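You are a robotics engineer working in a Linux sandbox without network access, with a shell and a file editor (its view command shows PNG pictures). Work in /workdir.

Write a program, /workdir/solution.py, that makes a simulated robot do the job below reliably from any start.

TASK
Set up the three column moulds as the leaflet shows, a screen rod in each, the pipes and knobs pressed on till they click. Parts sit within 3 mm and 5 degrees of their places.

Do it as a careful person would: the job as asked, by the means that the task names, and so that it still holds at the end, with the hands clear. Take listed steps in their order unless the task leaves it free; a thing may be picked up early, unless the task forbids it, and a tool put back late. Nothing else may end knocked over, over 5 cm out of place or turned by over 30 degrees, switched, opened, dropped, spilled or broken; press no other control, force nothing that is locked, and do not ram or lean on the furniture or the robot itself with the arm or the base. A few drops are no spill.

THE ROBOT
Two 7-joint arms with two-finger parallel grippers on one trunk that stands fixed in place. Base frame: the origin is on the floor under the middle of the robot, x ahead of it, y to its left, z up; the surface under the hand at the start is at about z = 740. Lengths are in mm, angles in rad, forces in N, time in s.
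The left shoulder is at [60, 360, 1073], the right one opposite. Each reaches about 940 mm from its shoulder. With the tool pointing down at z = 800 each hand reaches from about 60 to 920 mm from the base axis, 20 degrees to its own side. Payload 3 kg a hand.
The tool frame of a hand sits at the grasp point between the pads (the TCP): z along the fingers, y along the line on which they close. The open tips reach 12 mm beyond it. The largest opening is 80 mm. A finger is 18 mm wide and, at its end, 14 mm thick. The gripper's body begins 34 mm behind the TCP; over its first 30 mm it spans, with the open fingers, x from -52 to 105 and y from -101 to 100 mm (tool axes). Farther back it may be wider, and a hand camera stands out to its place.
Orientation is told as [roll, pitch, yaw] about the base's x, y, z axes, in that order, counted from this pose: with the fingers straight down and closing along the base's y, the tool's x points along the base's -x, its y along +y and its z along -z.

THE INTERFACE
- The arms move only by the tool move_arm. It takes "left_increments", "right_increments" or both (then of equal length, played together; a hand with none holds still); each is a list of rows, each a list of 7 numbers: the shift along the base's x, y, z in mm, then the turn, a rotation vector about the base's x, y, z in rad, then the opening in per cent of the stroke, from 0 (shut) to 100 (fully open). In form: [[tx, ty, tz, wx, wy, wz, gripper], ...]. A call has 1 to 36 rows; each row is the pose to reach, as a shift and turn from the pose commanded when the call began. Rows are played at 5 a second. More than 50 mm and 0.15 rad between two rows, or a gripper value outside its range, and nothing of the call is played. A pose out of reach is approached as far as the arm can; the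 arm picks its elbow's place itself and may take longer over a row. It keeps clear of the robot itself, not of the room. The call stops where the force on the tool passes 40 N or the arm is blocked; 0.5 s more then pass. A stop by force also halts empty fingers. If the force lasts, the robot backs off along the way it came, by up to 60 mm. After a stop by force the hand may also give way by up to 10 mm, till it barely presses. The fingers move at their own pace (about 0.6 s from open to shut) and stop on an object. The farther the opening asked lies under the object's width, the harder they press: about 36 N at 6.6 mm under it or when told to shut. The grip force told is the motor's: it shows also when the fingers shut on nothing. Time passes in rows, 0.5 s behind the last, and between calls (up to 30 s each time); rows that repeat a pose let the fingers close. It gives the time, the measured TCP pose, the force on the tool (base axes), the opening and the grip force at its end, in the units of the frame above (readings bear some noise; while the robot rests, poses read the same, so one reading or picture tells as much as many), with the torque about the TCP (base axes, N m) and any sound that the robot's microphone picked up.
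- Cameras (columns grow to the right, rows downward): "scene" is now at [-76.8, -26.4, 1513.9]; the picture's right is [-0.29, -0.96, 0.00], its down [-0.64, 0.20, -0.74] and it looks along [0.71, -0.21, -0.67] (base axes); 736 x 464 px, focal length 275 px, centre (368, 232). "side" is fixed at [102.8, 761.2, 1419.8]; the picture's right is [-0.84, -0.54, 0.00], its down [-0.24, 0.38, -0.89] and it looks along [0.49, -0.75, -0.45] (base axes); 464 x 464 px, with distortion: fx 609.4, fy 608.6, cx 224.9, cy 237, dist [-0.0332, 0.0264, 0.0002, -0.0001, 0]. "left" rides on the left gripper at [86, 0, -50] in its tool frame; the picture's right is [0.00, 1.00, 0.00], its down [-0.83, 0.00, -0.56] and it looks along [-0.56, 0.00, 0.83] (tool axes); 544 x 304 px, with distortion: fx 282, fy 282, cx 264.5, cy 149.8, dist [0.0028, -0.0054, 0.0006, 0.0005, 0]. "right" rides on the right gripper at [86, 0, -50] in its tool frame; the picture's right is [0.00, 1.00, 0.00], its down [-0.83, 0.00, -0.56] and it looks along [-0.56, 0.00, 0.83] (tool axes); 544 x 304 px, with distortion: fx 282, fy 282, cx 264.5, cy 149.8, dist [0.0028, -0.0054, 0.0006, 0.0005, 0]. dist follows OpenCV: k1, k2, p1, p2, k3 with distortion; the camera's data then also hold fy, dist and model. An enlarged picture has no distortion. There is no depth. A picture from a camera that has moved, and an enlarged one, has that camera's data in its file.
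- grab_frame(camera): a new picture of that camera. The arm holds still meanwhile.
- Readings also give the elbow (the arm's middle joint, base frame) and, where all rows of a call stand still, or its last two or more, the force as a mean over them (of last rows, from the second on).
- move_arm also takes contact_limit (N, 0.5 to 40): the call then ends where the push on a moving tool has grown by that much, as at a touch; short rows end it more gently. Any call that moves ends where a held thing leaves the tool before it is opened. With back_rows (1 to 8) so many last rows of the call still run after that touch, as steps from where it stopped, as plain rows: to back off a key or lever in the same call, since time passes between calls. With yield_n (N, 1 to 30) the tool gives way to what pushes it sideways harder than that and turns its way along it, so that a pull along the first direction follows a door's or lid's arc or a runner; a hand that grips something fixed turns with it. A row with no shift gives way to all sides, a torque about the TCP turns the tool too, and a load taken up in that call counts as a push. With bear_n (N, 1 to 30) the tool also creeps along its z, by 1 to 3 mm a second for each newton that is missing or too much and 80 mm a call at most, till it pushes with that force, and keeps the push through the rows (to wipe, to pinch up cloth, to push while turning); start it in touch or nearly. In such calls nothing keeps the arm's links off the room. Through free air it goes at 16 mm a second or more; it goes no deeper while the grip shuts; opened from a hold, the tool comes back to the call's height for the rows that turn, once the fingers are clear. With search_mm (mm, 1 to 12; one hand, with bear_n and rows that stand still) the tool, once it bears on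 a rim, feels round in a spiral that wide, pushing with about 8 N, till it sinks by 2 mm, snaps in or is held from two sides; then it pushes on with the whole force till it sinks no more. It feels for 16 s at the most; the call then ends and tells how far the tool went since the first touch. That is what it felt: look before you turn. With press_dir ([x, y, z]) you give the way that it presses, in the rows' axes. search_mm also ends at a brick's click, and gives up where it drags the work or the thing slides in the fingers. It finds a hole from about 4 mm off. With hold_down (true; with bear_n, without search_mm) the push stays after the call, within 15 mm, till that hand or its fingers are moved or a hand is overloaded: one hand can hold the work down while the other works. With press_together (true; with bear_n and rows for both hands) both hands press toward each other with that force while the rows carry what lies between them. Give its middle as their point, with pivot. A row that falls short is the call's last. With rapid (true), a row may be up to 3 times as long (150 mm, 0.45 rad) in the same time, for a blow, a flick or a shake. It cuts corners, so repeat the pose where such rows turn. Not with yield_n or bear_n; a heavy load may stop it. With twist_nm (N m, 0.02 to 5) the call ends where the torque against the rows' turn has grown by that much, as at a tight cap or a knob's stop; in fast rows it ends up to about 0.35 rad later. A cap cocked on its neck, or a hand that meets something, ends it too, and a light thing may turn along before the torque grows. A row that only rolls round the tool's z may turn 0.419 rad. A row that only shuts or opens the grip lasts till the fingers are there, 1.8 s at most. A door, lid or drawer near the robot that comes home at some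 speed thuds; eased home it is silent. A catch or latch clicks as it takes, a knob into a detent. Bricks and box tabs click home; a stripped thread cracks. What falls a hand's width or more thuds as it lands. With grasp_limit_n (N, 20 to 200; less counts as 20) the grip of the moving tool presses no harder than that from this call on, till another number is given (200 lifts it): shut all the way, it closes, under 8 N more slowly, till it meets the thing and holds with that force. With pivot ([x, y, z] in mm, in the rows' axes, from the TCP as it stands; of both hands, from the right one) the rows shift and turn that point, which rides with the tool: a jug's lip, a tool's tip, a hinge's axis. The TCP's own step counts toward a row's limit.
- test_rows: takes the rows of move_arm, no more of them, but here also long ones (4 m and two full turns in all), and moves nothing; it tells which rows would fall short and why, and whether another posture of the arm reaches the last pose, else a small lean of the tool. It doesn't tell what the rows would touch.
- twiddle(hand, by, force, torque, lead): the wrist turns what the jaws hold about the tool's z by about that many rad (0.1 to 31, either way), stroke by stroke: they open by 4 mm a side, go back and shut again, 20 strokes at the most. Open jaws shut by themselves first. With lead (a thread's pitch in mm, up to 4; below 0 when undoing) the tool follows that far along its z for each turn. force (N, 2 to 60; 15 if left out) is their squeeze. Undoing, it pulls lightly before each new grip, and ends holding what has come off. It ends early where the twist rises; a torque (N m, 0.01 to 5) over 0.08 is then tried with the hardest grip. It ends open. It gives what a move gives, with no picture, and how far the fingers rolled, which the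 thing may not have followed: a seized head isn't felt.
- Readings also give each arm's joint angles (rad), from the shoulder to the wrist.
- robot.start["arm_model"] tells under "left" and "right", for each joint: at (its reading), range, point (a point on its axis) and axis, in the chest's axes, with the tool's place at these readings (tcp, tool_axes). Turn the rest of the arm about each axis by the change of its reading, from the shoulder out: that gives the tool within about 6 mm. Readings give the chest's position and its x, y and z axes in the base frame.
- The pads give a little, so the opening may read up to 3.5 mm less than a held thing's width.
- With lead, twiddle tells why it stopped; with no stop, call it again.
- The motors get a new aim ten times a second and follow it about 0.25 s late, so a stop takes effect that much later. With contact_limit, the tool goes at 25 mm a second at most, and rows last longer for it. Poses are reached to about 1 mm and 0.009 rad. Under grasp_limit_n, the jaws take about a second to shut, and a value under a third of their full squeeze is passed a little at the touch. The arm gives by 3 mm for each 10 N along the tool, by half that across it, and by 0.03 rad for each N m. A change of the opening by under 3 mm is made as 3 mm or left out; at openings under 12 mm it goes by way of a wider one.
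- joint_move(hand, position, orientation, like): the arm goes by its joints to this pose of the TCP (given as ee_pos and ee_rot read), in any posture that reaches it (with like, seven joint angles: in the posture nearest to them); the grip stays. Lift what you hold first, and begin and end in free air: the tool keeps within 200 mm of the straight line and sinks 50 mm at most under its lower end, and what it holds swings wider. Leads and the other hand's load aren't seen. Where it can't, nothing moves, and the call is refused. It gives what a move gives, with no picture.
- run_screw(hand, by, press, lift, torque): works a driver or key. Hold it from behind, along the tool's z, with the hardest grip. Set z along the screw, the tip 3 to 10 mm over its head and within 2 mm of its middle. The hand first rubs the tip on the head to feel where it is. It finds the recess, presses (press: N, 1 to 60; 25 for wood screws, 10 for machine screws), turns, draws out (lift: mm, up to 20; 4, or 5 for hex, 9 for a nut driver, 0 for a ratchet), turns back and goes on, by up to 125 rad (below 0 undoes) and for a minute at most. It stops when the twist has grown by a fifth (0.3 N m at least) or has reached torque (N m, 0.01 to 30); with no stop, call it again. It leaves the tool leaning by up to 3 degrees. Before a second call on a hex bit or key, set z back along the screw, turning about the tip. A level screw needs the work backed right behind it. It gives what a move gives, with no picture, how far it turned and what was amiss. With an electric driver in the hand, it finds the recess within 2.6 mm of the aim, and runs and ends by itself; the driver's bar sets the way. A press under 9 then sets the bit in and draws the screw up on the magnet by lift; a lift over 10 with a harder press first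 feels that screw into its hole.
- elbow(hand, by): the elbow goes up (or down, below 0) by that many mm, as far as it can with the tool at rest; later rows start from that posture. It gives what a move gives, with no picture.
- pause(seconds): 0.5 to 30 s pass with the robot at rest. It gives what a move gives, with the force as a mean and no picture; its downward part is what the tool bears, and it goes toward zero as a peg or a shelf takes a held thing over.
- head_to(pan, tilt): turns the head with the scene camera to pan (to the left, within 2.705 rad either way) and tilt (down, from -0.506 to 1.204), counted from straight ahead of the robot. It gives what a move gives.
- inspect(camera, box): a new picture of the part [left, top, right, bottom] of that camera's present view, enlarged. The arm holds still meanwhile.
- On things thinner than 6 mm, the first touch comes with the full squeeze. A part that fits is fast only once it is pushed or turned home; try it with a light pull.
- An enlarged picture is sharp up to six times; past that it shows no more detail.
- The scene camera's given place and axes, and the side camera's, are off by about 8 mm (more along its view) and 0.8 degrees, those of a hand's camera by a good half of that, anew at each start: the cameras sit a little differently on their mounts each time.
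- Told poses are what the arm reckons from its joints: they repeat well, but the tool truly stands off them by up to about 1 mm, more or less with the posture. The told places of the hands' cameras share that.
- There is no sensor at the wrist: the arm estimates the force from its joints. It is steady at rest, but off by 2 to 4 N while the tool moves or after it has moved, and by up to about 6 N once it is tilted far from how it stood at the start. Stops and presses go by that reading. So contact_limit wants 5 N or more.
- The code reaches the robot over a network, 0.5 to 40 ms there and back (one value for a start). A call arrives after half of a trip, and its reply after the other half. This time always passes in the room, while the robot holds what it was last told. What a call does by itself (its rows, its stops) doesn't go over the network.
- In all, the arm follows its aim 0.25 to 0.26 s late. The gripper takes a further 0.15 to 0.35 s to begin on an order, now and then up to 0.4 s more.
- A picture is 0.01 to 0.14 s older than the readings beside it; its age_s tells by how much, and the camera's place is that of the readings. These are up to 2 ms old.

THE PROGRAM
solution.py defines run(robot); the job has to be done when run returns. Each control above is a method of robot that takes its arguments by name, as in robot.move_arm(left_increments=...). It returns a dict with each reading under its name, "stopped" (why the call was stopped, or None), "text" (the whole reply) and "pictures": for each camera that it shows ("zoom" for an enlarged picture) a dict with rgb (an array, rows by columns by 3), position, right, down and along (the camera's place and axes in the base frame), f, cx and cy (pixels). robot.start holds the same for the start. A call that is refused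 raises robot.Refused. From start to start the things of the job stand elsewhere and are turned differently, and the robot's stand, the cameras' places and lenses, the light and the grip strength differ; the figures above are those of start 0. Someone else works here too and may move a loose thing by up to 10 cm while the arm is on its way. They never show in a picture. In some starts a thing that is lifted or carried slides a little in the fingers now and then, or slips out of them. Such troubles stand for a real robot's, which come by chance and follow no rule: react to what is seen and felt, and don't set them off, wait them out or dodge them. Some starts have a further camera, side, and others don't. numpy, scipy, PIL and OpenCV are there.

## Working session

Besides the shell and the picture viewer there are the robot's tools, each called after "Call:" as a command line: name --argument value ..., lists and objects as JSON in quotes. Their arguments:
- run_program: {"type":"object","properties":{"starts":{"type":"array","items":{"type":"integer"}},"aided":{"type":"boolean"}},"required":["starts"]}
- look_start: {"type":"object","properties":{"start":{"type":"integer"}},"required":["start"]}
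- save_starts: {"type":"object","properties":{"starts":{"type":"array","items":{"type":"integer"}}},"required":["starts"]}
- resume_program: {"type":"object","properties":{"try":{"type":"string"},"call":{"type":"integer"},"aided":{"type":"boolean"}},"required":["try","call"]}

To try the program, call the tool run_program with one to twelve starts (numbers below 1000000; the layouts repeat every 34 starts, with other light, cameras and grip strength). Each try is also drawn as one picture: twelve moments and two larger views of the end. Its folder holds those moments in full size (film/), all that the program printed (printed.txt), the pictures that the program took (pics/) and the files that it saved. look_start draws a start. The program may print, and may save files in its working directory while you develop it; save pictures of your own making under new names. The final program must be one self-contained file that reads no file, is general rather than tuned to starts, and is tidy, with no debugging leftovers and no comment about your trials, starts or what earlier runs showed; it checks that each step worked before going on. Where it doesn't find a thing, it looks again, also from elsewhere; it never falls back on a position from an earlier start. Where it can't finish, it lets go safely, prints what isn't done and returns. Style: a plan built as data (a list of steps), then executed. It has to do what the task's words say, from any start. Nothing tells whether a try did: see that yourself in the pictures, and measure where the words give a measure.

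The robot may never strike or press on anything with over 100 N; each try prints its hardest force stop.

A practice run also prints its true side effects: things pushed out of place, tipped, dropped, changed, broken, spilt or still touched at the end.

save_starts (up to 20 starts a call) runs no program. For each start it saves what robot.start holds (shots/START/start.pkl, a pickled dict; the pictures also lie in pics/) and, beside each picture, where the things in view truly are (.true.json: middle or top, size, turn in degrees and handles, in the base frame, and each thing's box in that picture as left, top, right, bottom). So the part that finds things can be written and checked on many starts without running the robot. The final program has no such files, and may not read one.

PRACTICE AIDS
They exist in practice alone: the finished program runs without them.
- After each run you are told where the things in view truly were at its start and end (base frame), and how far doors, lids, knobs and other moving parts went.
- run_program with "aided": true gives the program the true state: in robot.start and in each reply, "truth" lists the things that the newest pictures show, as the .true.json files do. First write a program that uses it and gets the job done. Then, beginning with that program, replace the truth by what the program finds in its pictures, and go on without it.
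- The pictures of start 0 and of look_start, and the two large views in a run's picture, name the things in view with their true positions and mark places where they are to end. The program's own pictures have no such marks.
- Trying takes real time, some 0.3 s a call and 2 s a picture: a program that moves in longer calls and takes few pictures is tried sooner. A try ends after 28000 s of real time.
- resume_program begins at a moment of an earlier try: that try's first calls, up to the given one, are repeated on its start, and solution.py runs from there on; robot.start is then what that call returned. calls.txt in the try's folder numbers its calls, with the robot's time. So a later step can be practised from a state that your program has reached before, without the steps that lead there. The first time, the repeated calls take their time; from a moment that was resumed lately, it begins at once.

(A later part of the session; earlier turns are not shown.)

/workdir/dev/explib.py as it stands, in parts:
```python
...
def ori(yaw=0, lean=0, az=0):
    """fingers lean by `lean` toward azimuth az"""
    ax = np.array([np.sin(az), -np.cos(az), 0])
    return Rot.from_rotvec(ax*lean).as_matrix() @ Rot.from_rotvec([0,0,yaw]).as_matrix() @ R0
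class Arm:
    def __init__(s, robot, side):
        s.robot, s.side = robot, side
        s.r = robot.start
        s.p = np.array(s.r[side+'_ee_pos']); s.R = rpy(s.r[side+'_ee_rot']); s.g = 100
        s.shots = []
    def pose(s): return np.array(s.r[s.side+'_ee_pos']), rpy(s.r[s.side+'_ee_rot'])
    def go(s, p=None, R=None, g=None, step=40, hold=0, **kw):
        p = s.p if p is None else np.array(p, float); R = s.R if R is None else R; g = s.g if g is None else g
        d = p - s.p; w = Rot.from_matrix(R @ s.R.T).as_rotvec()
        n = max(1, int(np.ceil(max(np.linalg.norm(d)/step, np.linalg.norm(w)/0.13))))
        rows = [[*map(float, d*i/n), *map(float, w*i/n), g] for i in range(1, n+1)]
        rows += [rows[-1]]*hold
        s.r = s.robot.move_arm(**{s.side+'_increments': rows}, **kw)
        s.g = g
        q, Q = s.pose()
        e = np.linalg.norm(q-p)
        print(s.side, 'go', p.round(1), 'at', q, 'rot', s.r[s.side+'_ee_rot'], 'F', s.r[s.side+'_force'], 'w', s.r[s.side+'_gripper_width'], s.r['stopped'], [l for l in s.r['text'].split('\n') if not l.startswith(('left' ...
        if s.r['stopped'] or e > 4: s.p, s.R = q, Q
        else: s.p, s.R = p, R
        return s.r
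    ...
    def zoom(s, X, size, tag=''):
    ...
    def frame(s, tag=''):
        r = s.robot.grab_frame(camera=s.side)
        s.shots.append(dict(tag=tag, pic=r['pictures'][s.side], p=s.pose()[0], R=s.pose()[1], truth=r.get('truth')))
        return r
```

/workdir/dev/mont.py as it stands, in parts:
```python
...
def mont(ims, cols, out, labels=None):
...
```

View /workdir/pics/a.png

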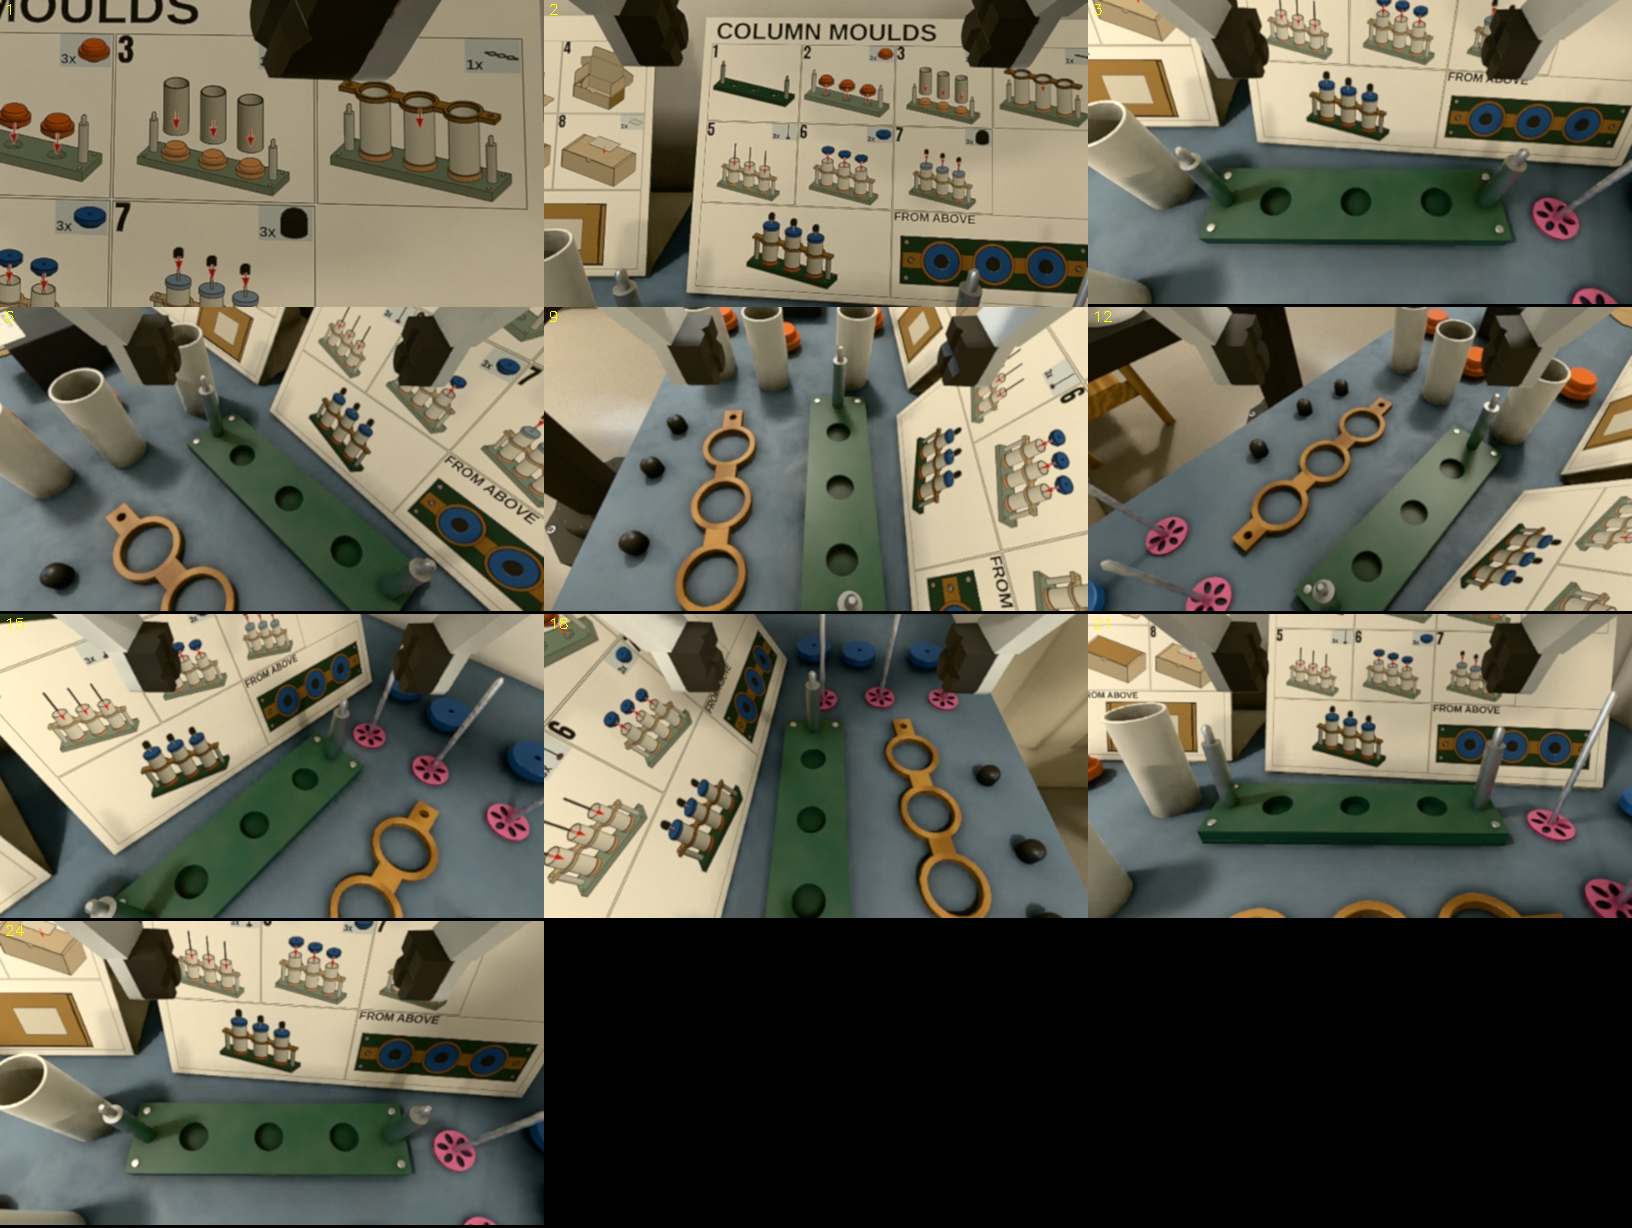

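View /workdir/pics/c.png

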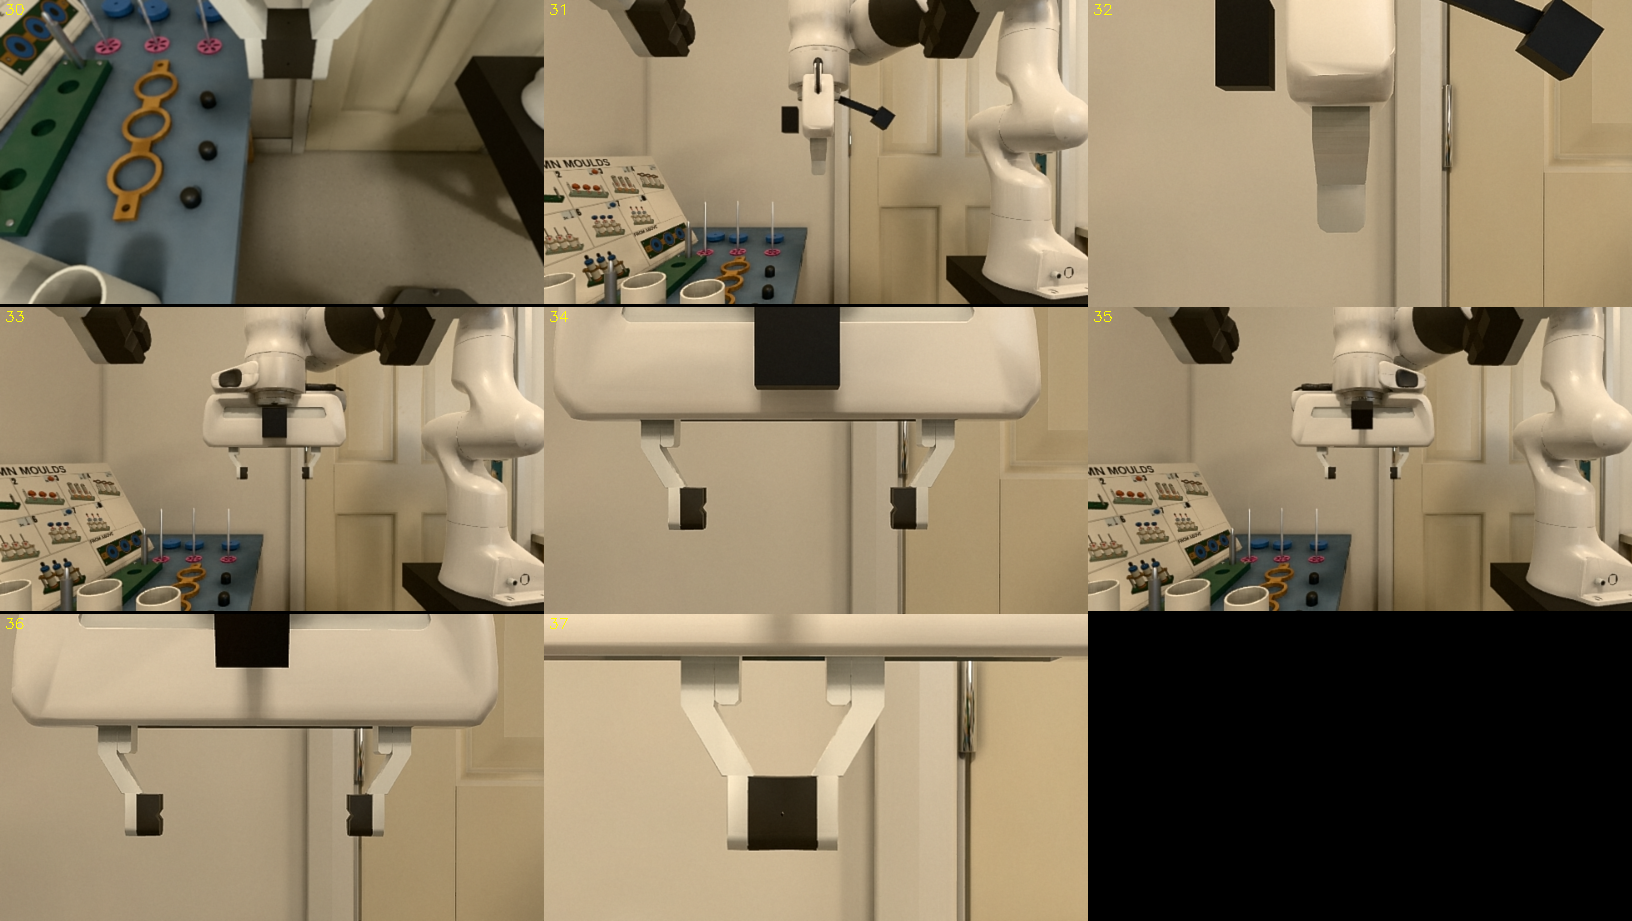

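```bash
cd /workdir && cat > dev/chk.py <<'EOF'
import pickle,numpy as np,cv2
from scipy.spatial.transform import Rotation as Rot
np.set_printoptions(precision=4,suppress=True,linewidth=160)
S=pickle.load(open('runs/005_start0/shots.pkl','rb'))
for s in S[:27]:
    c=s['pic']; C=np.array([c['right'],c['down'],c['along']]).T
    print(s['R'].T@(c['position']-s['p']), Rot.from_matrix(s['R'].T@C).as_euler('ZYX'), c['age_s'])
# register zoom with plain picture
for a,b in [(3,4),(3,5),(9,10),(18,19),(21,22),(21,23)]:
    A,B=S[a]['pic'],S[b]['pic']
    K=np.array([[A['f'],0,A['cx']],[0,A['fy'],A['cy']],[0,0,1]])
    Kb=np.array([[B['f'],0,B['cx']],[0,B['f'],B['cy']],[0,0,1]])
    h,w=B['rgb'].shape[:2]
    mx,my=cv2.initUndistortRectifyMap(K,A['dist'],None,Kb,(w,h),cv2.CV_32FC1)
    Aw=cv2.remap(A['rgb'],mx,my,cv2.INTER_CUBIC)
    g=lambda x: cv2.GaussianBlur(cv2.cvtColor(x,cv2.COLOR_RGB2GRAY).astype(np.float32),(0,0),2)
    M=np.eye(2,3,dtype=np.float32)
    cc,M=cv2.findTransformECC(g(Aw),g(B['rgb']),M,cv2.MOTION_AFFINE,(3,100,1e-7))
    print(a,b,'zoom',B['f']/282,cc,M.ravel(), 'centre shift', M@[w/2,h/2,1]-[w/2,h/2])
EOF
python3 dev/chk.py
```

```text
[ 86.3061   0.4012 -50.9186] [ 1.5703 -0.0005 -0.5971] 0.029
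[ 86.3061   0.4012 -50.9186] [ 1.5703 -0.0005 -0.5971] 0.029
[ 86.4952   0.4007 -50.7992] [ 1.5703 -0.0005 -0.5975] 0.049
[ 86.7      0.3294 -51.199 ] [ 1.5717 -0.0017 -0.5969] 0.04
[ 86.6      0.3292 -51.199 ] [ 1.5717 -0.0017 -0.5969] 0.05
[ 86.6      0.3287 -51.099 ] [ 1.5717 -0.0017 -0.5969] 0.026
[ 86.3399   0.4829 -51.1   ] [ 1.5714 -0.0003 -0.5958] 0.042
[ 86.2702   0.4112 -51.1   ] [ 1.5715 -0.0002 -0.5958] 0.028
[ 86.2702   0.4112 -51.1   ] [ 1.5716 -0.0002 -0.5958] 0.048
[ 86.0537   0.4289 -51.241 ] [ 1.5707  0.0006 -0.5968] 0.03
[ 86.0537   0.4289 -51.241 ] [ 1.5707  0.0006 -0.5968] 0.03
[ 86.0537   0.4289 -51.241 ] [ 1.5708  0.0006 -0.5967] 0.017
[ 85.6526   0.4078 -51.1   ] [ 1.5706  0.0003 -0.5974] 0.032
[ 85.6526   0.4078 -51.1   ] [ 1.5706  0.0003 -0.5974] 0.032
[ 85.6526   0.4078 -51.1   ] [ 1.5707  0.0003 -0.5974] 0.018
[ 86.7718  -0.4759 -51.1475] [ 1.5705 -0.0014 -0.5972] 0.018
[ 86.8416  -0.5476 -51.1478] [ 1.5705 -0.0014 -0.5972] 0.028
[ 86.8416  -0.5476 -51.1478] [ 1.5705 -0.0014 -0.5972] 0.028
[ 86.396   -0.6199 -51.1449] [ 1.5708 -0.0014 -0.5966] 0.02
[ 86.396   -0.6199 -51.1449] [ 1.5707 -0.0014 -0.5966] 0.04
[ 86.396   -0.6199 -51.1449] [ 1.5707 -0.0014 -0.5966] 0.04
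[ 86.5082   0.3963 -51.6673] [ 1.5703  0.0001 -0.5956] 0.045
[ 86.5082   0.3963 -51.6673] [ 1.5703  0.0001 -0.5956] 0.021
[ 86.5082   0.3963 -51.6673] [ 1.5703  0.0001 -0.5956] 0.041
[ 86.7018   0.5439 -51.0736] [ 1.5711 -0.0012 -0.5954] 0.024
[ 86.7018   0.5439 -51.0736] [ 1.5711 -0.0012 -0.5954] 0.024
[ 86.6885   0.5437 -50.9745] [ 1.5711 -0.0013 -0.5954] 0.044
3 4 zoom 2.224822695035461 0.9919536456226126 [1.0005 0.0002 0.4117 0.0006 0.9986 0.828 ] centre shift [0.5865 0.7844]
3 5 zoom 2.229787234042553 0.9937078440734968 [ 0.9999  0.0001  0.5981 -0.0005  1.0025  0.119 ] centre shift [0.5713 0.377 ]
9 10 zoom 2.148936170212766 0.9927764005240484 [ 0.9999  0.0006  0.3317 -0.0003  0.9991  0.6067] centre shift [0.3911 0.3891]
18 19 zoom 2.7624113475177303 0.9924352442748214 [1.0016 0.0004 0.1578 0.     0.9976 0.9185] centre shift [0.6623 0.556 ]
21 22 zoom 2.3312056737588653 0.9958556679780537 [ 1.0006  0.0004  0.5128 -0.0003  0.9997  0.8904] centre shift [0.737  0.7768]
21 23 zoom 2.3361702127659574 0.9957689910995984 [ 0.9995 -0.0022  1.4314  0.0002  1.001   0.4821] centre shift [0.9558 0.6914]
```

```bash
cd /workdir && cat > dev/geo.py <<'EOF'
import pickle,numpy as np,cv2
from scipy.spatial.transform import Rotation as Rot
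from scipy.optimize import least_squares
from scipy.ndimage import map_coordinates, gaussian_filter1d
np.set_printoptions(precision=3,suppress=True,linewidth=160)
class V:
    def __init__(s,shot):
        c=shot['pic']; s.shot=shot
        s.rgb=c['rgb']
        if 'dist' in c:
            K=np.array([[c['f'],0,c['cx']-.5],[0,c['f'],c['cy']-.5],[0,0,1]])
            s.rgb=cv2.undistort(s.rgb,K,c['dist'])
        s.im=s.rgb.astype(np.float32)
        s.f,s.c=c['f'],np.array([c['cx'],c['cy']])-.5
        s.p0=np.array(c['position']); s.C0=Rot.from_matrix(np.array([c['right'],c['down'],c['along']]).T).as_matrix()
    def pose(s,he): return s.p0+s.C0@he[:3], s.C0@Rot.from_rotvec(he[3:6]).as_matrix()
    def proj(s,X,he):
        p,C=s.pose(he); v=(X-p)@C
        k=1+(he[6] if len(he)>6 else 0)
        return s.c+k*s.f*v[...,:2]/v[...,2:]
    def back(s,uv,z,he):
        p,C=s.pose(he); d=np.c_[(np.atleast_2d(uv)-s.c)/s.f,np.ones(len(np.atleast_2d(uv)))]@C.T
        return p+d*((z-p[2])/d[:,2])[:,None]
def edges(v,uv,n,w):
    t=np.arange(-w-2,w+2.01,0.5)
    P=uv[:,None]+t[None,:,None]*n[:,None]
    tn=n[:,::-1]*[1,-1]
    pr=sum(cv2.remap(v.im,(P[...,0]+k*tn[:,None,0]).astype(np.float32),(P[...,1]+k*tn[:,None,1]).astype(np.float32),cv2.INTER_LINEAR) for k in(-1,0,1))/3
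    g=np.linalg.norm(gaussian_filter1d(pr,1.6,axis=1,order=1),axis=2)*2
    g[:,:4]=0;g[:,-4:]=0
    i=np.argmax(g*np.exp(-.5*(t/w)**2),axis=1); a=np.arange(len(i))
    for _ in range(3): i=np.clip(i+(g[a,i+1]>g[a,i])-(g[a,i-1]>g[a,i]).astype(int),1,len(t)-2)
    l,m,r=g[a,i-1],g[a,i],g[a,i+1]
    d=t[i]+0.25*(l-r)/np.minimum(l-2*m+r,-1e-6)
    h,wd=v.im.shape[:2]
    ok=(uv[:,0]>w+3)&(uv[:,0]<wd-w-3)&(uv[:,1]>w+3)&(uv[:,1]<h-w-3)&(l>0)&(r>0)&(m>1.5)
    return d,m,ok
def circ(c,r,n=48,a0=0,a1=2*np.pi):
    a=np.linspace(a0,a1,n,endpoint=False)
    return np.array(c)+r*np.c_[np.cos(a),np.sin(a),0*a]
def fit(views,model,x0,ws=(3,2,1,1),free=None,mm=True):
    """model(x,v)->(he,[curves Nx3])"""
    x=np.array(x0,float); free=np.arange(len(x)) if free is None else np.array(free)
    for wmm in ws:
        obs=[]
        for v in views:
            he,cs=model(x,v)
            uv=[v.proj(c,he) for c in cs]
            n=np.vstack([np.gradient(u,axis=0) for u in uv])[:,::-1]*[1,-1]; n/=np.linalg.norm(n,axis=1,keepdims=True)+1e-9
            uv=np.vstack(uv)
            sc=v.f/np.median(np.linalg.norm(np.vstack(cs)-v.p0,axis=1))
            d,m,ok=edges(v,uv,n,max(2,wmm*sc))
            obs.append((uv+d[:,None]*n,n,ok,np.sqrt(np.minimum(m,8)/8)))
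        def res(y):
            z=x.copy(); z[free]=y; out=[]
            for v,(q,n,ok,wt) in zip(views,obs):
                he,cs=model(z,v); out.append((((v.proj(np.vstack(cs),he)-q)*n).sum(1)*wt)[ok])
            return np.concatenate(out)
        r=least_squares(res,x[free],loss='cauchy',f_scale=max(0.4,wmm*0.5),x_scale='jac',max_nfev=20)
        x[free]=r.x
    print('n',len(r.fun),'med',np.median(abs(r.fun)))
    return x,obs
def draw(v,he,cs,obs=None,k=1):
    im=cv2.resize(v.rgb,None,fx=k,fy=k,interpolation=cv2.INTER_CUBIC)
    for c in cs:
        for u in v.proj(c,he):
            if abs(u).max()<3000: cv2.circle(im,tuple(np.int32(((u+.5)*k-.5)*16)),8,(0,255,255),-1,cv2.LINE_AA,4)
    return im
EOF
cat > dev/cal1.py <<'EOF'
import sys; sys.path.insert(0,'dev')
from geo import *; from mont import mont
S=pickle.load(open('runs/005_start0/shots.pkl','rb'))
Vs=[V(s) for s in S]
# hand-picked points in the rotated montage
def pt(i,x,y,ox,oy): return i,np.array([543-(x-ox),303-(y-oy)],float)
P={'s0':[pt(3,1276,201,1088,0),pt(6,242,455,0,307),pt(9,839,432,544,307),pt(12,1452,468,1088,307),pt(15,191,882,0,614),pt(21,1277,805,1088,614),pt(24,193,1137,0,921)],
's1':[pt(3,1356,202,1088,0),pt(6,289,498,0,307),pt(9,840,487,544,307),pt(12,1414,512,1088,307),pt(15,255,824,0,614),pt(18,811,819,544,614),pt(21,1355,805,1088,614),pt(24,269,1137,0,921)],
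's2':[pt(3,1437,202,1088,0),pt(6,346,551,0,307),pt(9,842,560,544,307),pt(12,1367,566,1088,307),pt(15,305,779,0,614),pt(18,813,759,544,614),pt(21,1432,806,1088,614),pt(24,344,1137,0,921)],
'a':[pt(3,1211,227,1088,0),pt(6,196,441,0,307),pt(9,817,401,544,307),pt(21,1213,823,1088,614),pt(24,135,1163,0,921)],
'b':[pt(3,1499,229,1088,0),pt(15,353,765,0,614),pt(18,839,726,544,614),pt(21,1495,825,1088,614),pt(24,401,1164,0,921)],
'c':[pt(3,1483,177,1088,0),pt(15,317,740,0,614),pt(18,794,725,544,614),pt(24,392,1112,0,921)],
'pin0':[pt(3,1183,152,1088,0),pt(6,206,378,0,307),pt(9,840,348,544,307),pt(21,1208,727,1088,614)],
'pin1':[pt(3,1522,153,1088,0),pt(15,343,703,0,614),pt(18,812,673,544,614),pt(21,1498,729,1088,614)],
'leafBL':[pt(3,1263,141,1088,0),pt(6,271,411,0,307),pt(9,898,413,544,307),pt(15,114,853,0,614),pt(21,1265,770,1088,614),pt(24,173,1071,0,921)],
'leafBR':[pt(15,371,680,0,614),pt(18,786,660,544,614),pt(21,1603,787,1088,614)],
}
def res(x):
    out=[]
    for k,l in enumerate(P.values()):
        for i,uv in l: out+=list(Vs[i].proj(x[6+3*k:9+3*k],x[:6])-uv)
    return out
r=least_squares(res,np.r_[np.zeros(6),np.tile([815,-325,760.],len(P))],loss='soft_l1')
print(r.x[:6],np.abs(r.fun).mean()); 
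for k,n in enumerate(P): print(n,r.x[6+3*k:9+3*k])
EOF
python3 dev/cal1.py
```

```text
[ 1.95   5.961 -4.754  0.002  0.004  0.   ] 0.4745513598969186
s0 [ 824.905 -228.829  756.843]
s1 [ 824.256 -310.252  757.771]
s2 [ 824.013 -390.418  757.042]
a [ 796.929 -173.54   758.546]
b [ 795.174 -444.674  758.888]
c [ 850.411 -443.105  760.985]
pin0 [ 824.605 -183.899  846.421]
pin1 [ 823.34  -436.218  845.758]
leafBL [ 910.011 -188.899  744.867]
leafBR [ 875.76  -609.622  743.966]
```

```bash
cd /workdir && cat > dev/cal2.py <<'EOF'
import sys; sys.path.insert(0,'dev')
from geo import *; from mont import mont
S=pickle.load(open('runs/005_start0/shots.pkl','rb'))
S1=pickle.load(open('runs/004_start0/shots.pkl','rb'))
Vs=[V(s) for s in S[3:27]+S1[7:11]+S1[15:19] if 'dist' not in s['pic']]
names='cx cy yaw z pitch rs hl hw sx sy sz sr'.split()
def model(x,v):
    he=x[:7]; cx,cy,yaw,z,pitch,rs,hl,hw,sx,sy,sz,sr=x[7:]
    R=Rot.from_rotvec([0,0,yaw]).as_matrix()
    cs=[circ([0,k*pitch,z],rs) for k in(-1,0,1)]
    cs+=[circ([a*sx,b*sy,sz],sr,16) for a in(-1,1) for b in(-1,1)]
    t=np.linspace(-.9,.9,50)
    cs+=[np.c_[0*t+a*hw,t*hl,0*t+z] for a in(-1,1)]
    t=np.linspace(-.9,.9,16)
    cs+=[np.c_[t*hw,0*t+a*hl,0*t+z] for a in(-1,1)]
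    return he,[c@R.T+[cx,cy,0] for c in cs]
x0=[1.95,5.96,-4.75,.002,.004,0,0, 824.3,-310,-0.005,758,80,14.5,143,36,28,135,759,4]
x,obs=fit(Vs,model,x0,ws=(3,2,1,.7,.5),free=[i for i in range(19) if i!=6])
print(x[:7].round(4).tolist(),dict(zip(names,x[7:].round(3).tolist())))
x2,obs=fit(Vs,model,x,ws=(.7,.5))
print(x2[:7].round(4).tolist(),dict(zip(names,x2[7:].round(3).tolist())))
mont([draw(v,*model(x,v)) for v in Vs[::2]],3,'pics/a.png')
np.save('dev/x0.npy',x)
# per-view base offset
for v in Vs:
    y,_=fit([v],model,x,ws=(.7,.5),free=[7,8]); print(v.shot['p'],(y-x)[7:9])
EOF
time python3 dev/cal2.py | grep -v '^n '
```

```text
[2.2109, 4.1083, -3.3742, -0.0014, 0.0024, -0.0044, 0.0] {'cx': 824.259, 'cy': -310.017, 'yaw': -0.001, 'z': 757.028, 'pitch': 80.076, 'rs': 15.576, 'hl': 145.171, 'hw': 37.923, 'sx': 28.072, 'sy': 135.165, 'sz': 758.816, 'sr': 3.756}
[1.9546, 4.1777, -1.8904, -0.0012, 0.0033, -0.0046, -0.0049] {'cx': 824.252, 'cy': -310.011, 'yaw': -0.0, 'z': 757.043, 'pitch': 80.045, 'rs': 15.574, 'hl': 145.151, 'hw': 37.918, 'sx': 28.073, 'sy': 135.132, 'sz': 758.89, 'sr': 3.76}
[ 790.1 -325.2  960. ] [ 0.297 -0.122]
[ 790.1 -325.2  960. ] [ 0.117 -0.063]
[ 780.  -345.1  979.9] [-0.022 -0.26 ]
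[ 780.  -345.1  979.9] [-0.006 -0.246]
[ 810. -380.  980.] [0.052 0.052]
[ 810. -380.  980.] [0.008 0.088]
[ 819.8 -380.2  999.7] [ 0.021 -0.025]
[ 819.8 -380.2  999.7] [-0.004 -0.163]
[ 780.5 -305.3  979.9] [-0.004 -0.131]
[ 780.5 -305.3  979.9] [ 0.005 -0.004]
[ 810.  -270.1  979.7] [-0.06  -0.154]
[ 810.  -270.1  979.7] [-0.08  -0.039]
[ 699.6 -325.5  929.6] [0.171 0.683]
[ 699.6 -325.5  929.6] [0.132 0.889]
[ 825.6 -324.6  988.2] [-0.032 -0.061]
[ 825.6 -324.6  988.2] [ 0.077 -0.077]
[ 799.3 -325.5  950. ] [-0.316  0.477]
[ 799.3 -325.5  950. ] [-0.234  0.481]
[ 799.3 -325.5  950. ] [-0.347  0.472]
[ 639.6 -325.7  900.2] [-0.391  0.447]
[ 639.6 -325.7  900.2] [0.015 0.755]
[ 639.6 -325.7  900.2] [0.119 0.702]
real	0m7.163s
user	0m11.914s
sys	0m0.158s
```

View /workdir/pics/a.png

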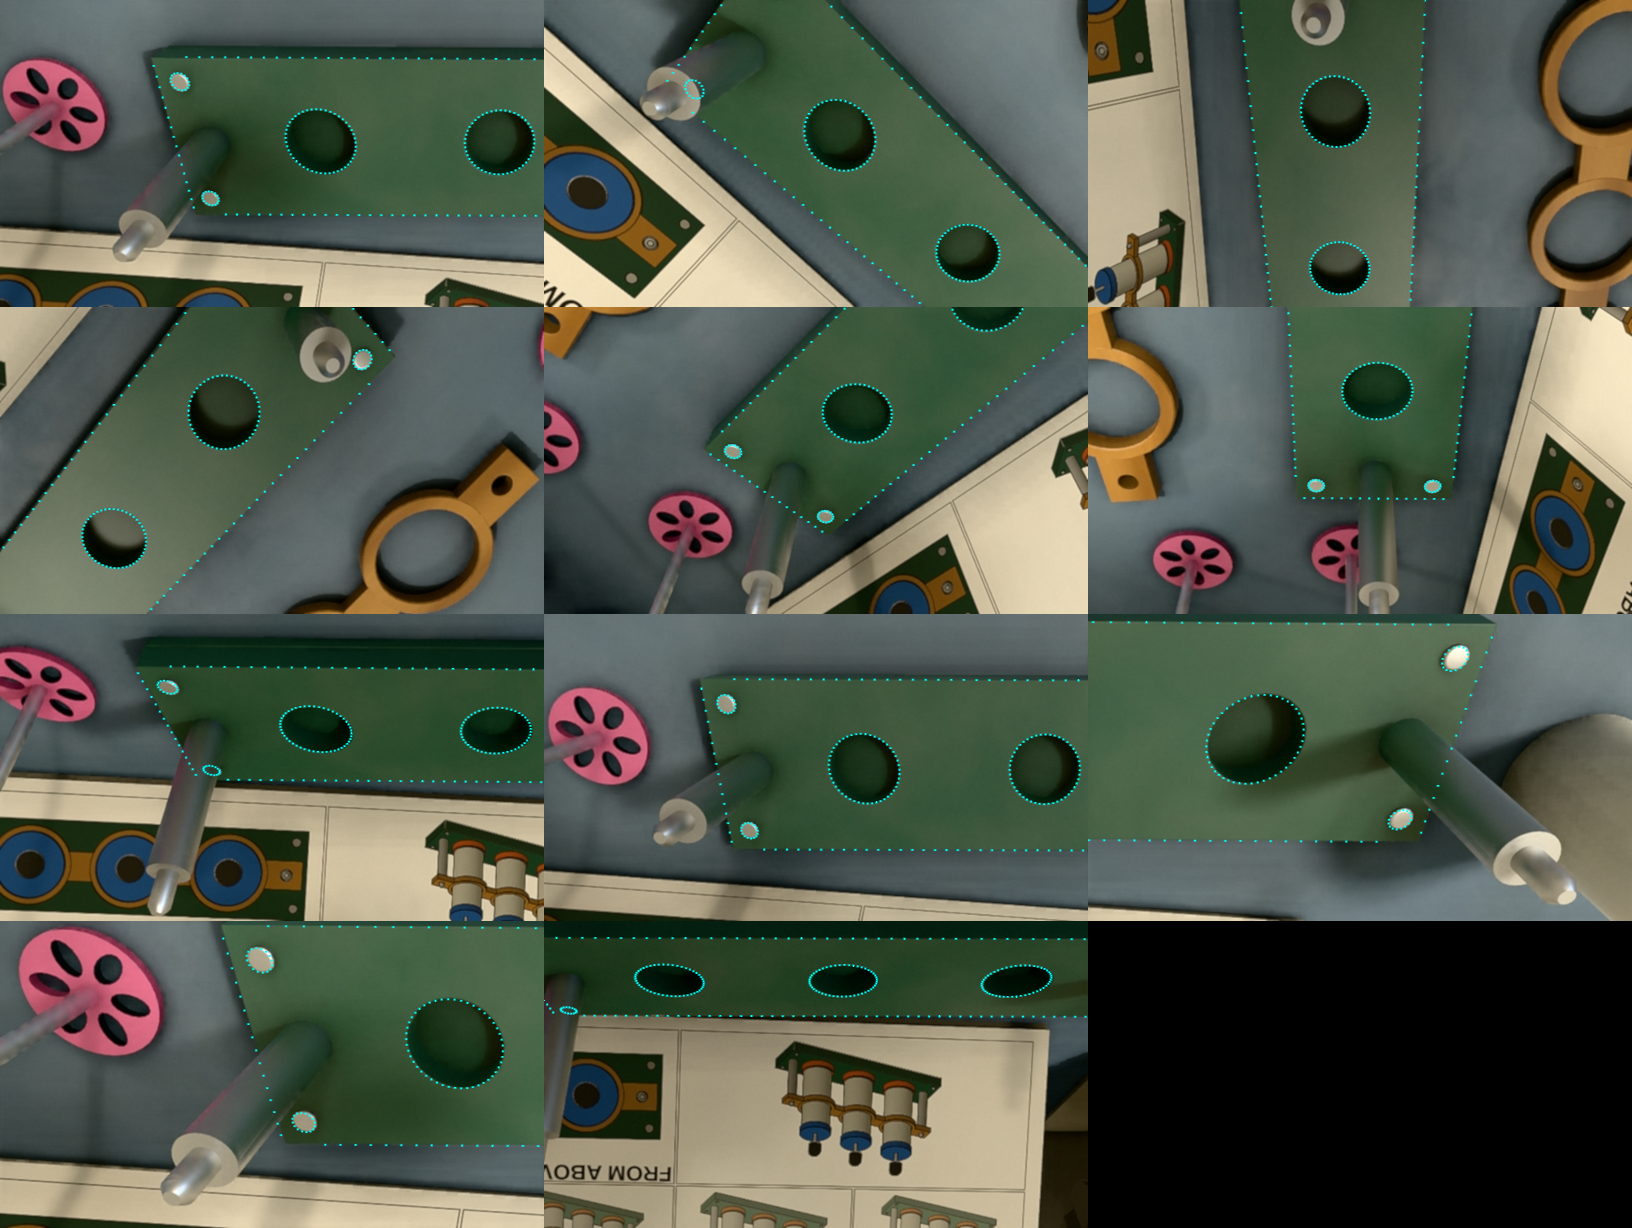

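```bash
cd /workdir && cat > dev/prof.py <<'EOF'
import sys; sys.path.insert(0,'dev')
from geo import *; from mont import mont
S=pickle.load(open('runs/004_start0/shots.pkl','rb'))
he=np.load('dev/x0.npy')[:7]
def section(i,c,z0,z1,rr,k=10):
    """resample picture on the vertical plane through c that faces the camera"""
    v=V(S[i]); p,C=v.pose(he); d=np.array(c)-p[:2]; d/=np.linalg.norm(d); e=np.array([d[1],-d[0],0])
    r,z=np.meshgrid(np.arange(-rr,rr,1/k),np.arange(z1,z0,-1/k))
    X=np.r_[c,0]+r[...,None]*e+z[...,None]*[0,0,1]
    uv=v.proj(X,he).astype(np.float32)
    im=cv2.remap(v.rgb,uv[...,0],uv[...,1],cv2.INTER_CUBIC)
    im=np.clip(im*1.3,0,255).astype(np.uint8)
    for zz in range(int(z0),int(z1)):
        if zz%2==0:
            y=int((z1-zz)*k); 
            for x in range(0,im.shape[1],2*k): cv2.circle(im,(x,y),1 if zz%10 or (x//k-rr)%10 else 2,(255,255,0),-1)
            if zz%10==0: cv2.putText(im,str(zz),(0,y),0,.45,(0,255,255),1)
    return im
ims=[section(26,[619,35],732,782,32,12),section(22,[641,-611],726,776,32,12),section(23,[598,-280],732,772,20,15),section(20,[631,-514],728,768,26,14),section(18,[824.2,-436],810,856,14,13),section(21,[727,-518],860,892,10,18)]
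mont(ims,2,'pics/a.png')
EOF
python3 dev/prof.py
```

```text
(no output)
```

View /workdir/pics/a.png

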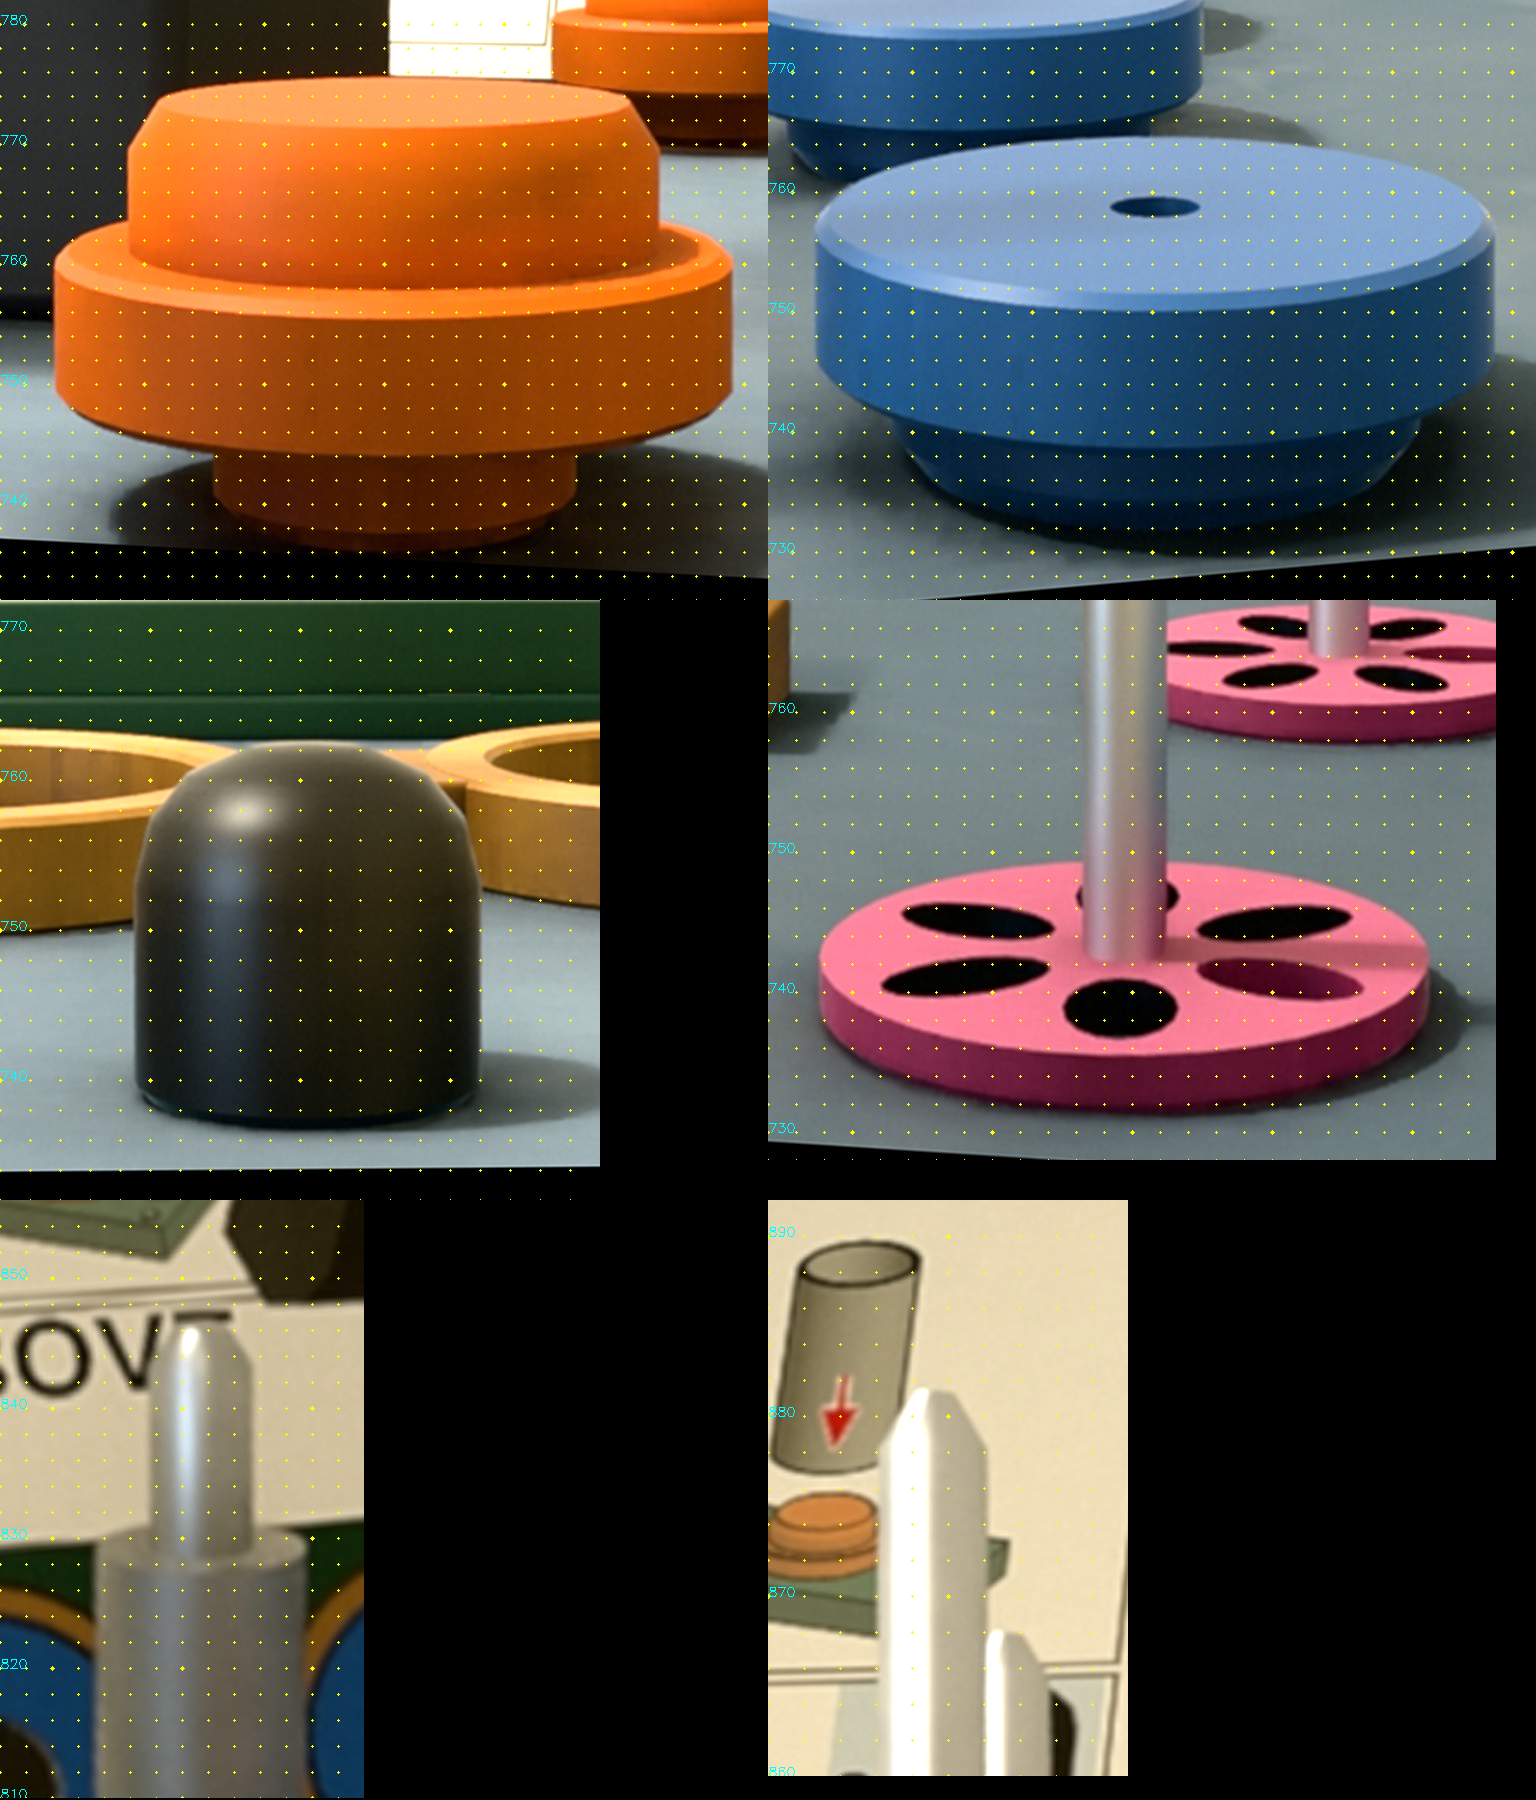

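```bash
cd /workdir && cat > dev/exp3.py <<'EOF'
def run(robot):
    A = Arm(robot,'right'); L = Arm(robot,'left')
    L.go([480,300,1100])
    B = np.array([820,-315,760.])
    for y in (-560,-320,-50):
        A.go([610,y,1050], ori(0,0,0), hold=2)
        A.frame('survey')
    A.go([700,-320,1000])
    for yaw,p,lean in [(0,[800,-320,960],0),(1.3,[790,-345,970],0),(0,[720,-320,930],0.35),(-1.3,[790,-295,970],0)]:
        A.go(p, ori(yaw,lean,0), hold=2)
        A.frame('calf')
        A.zoom(B,200 if yaw else 180,'cal')
    A.go([700,-320,1050], ori(0,0.5,0), hold=2)
    A.frame('leaf')
    A.go([450,-520,1080], ori(0,0,0))
    L.go([640,80,1000], ori(0,0,0), hold=2)
    L.frame('left')
    L.go([760,100,1000], ori(-1.57,0,0), hold=2)
    L.frame('left')
    pickle.dump(A.shots+L.shots, open('shots.pkl','wb'))
EOF
sed -i 's/^        print(s.side/        if s.verbose: print(s.side/; s/^class Arm:/class Arm:\n    verbose = False/' dev/explib.py; cat dev/explib.py dev/exp3.py > solution.py
```

```text
(no output)
```

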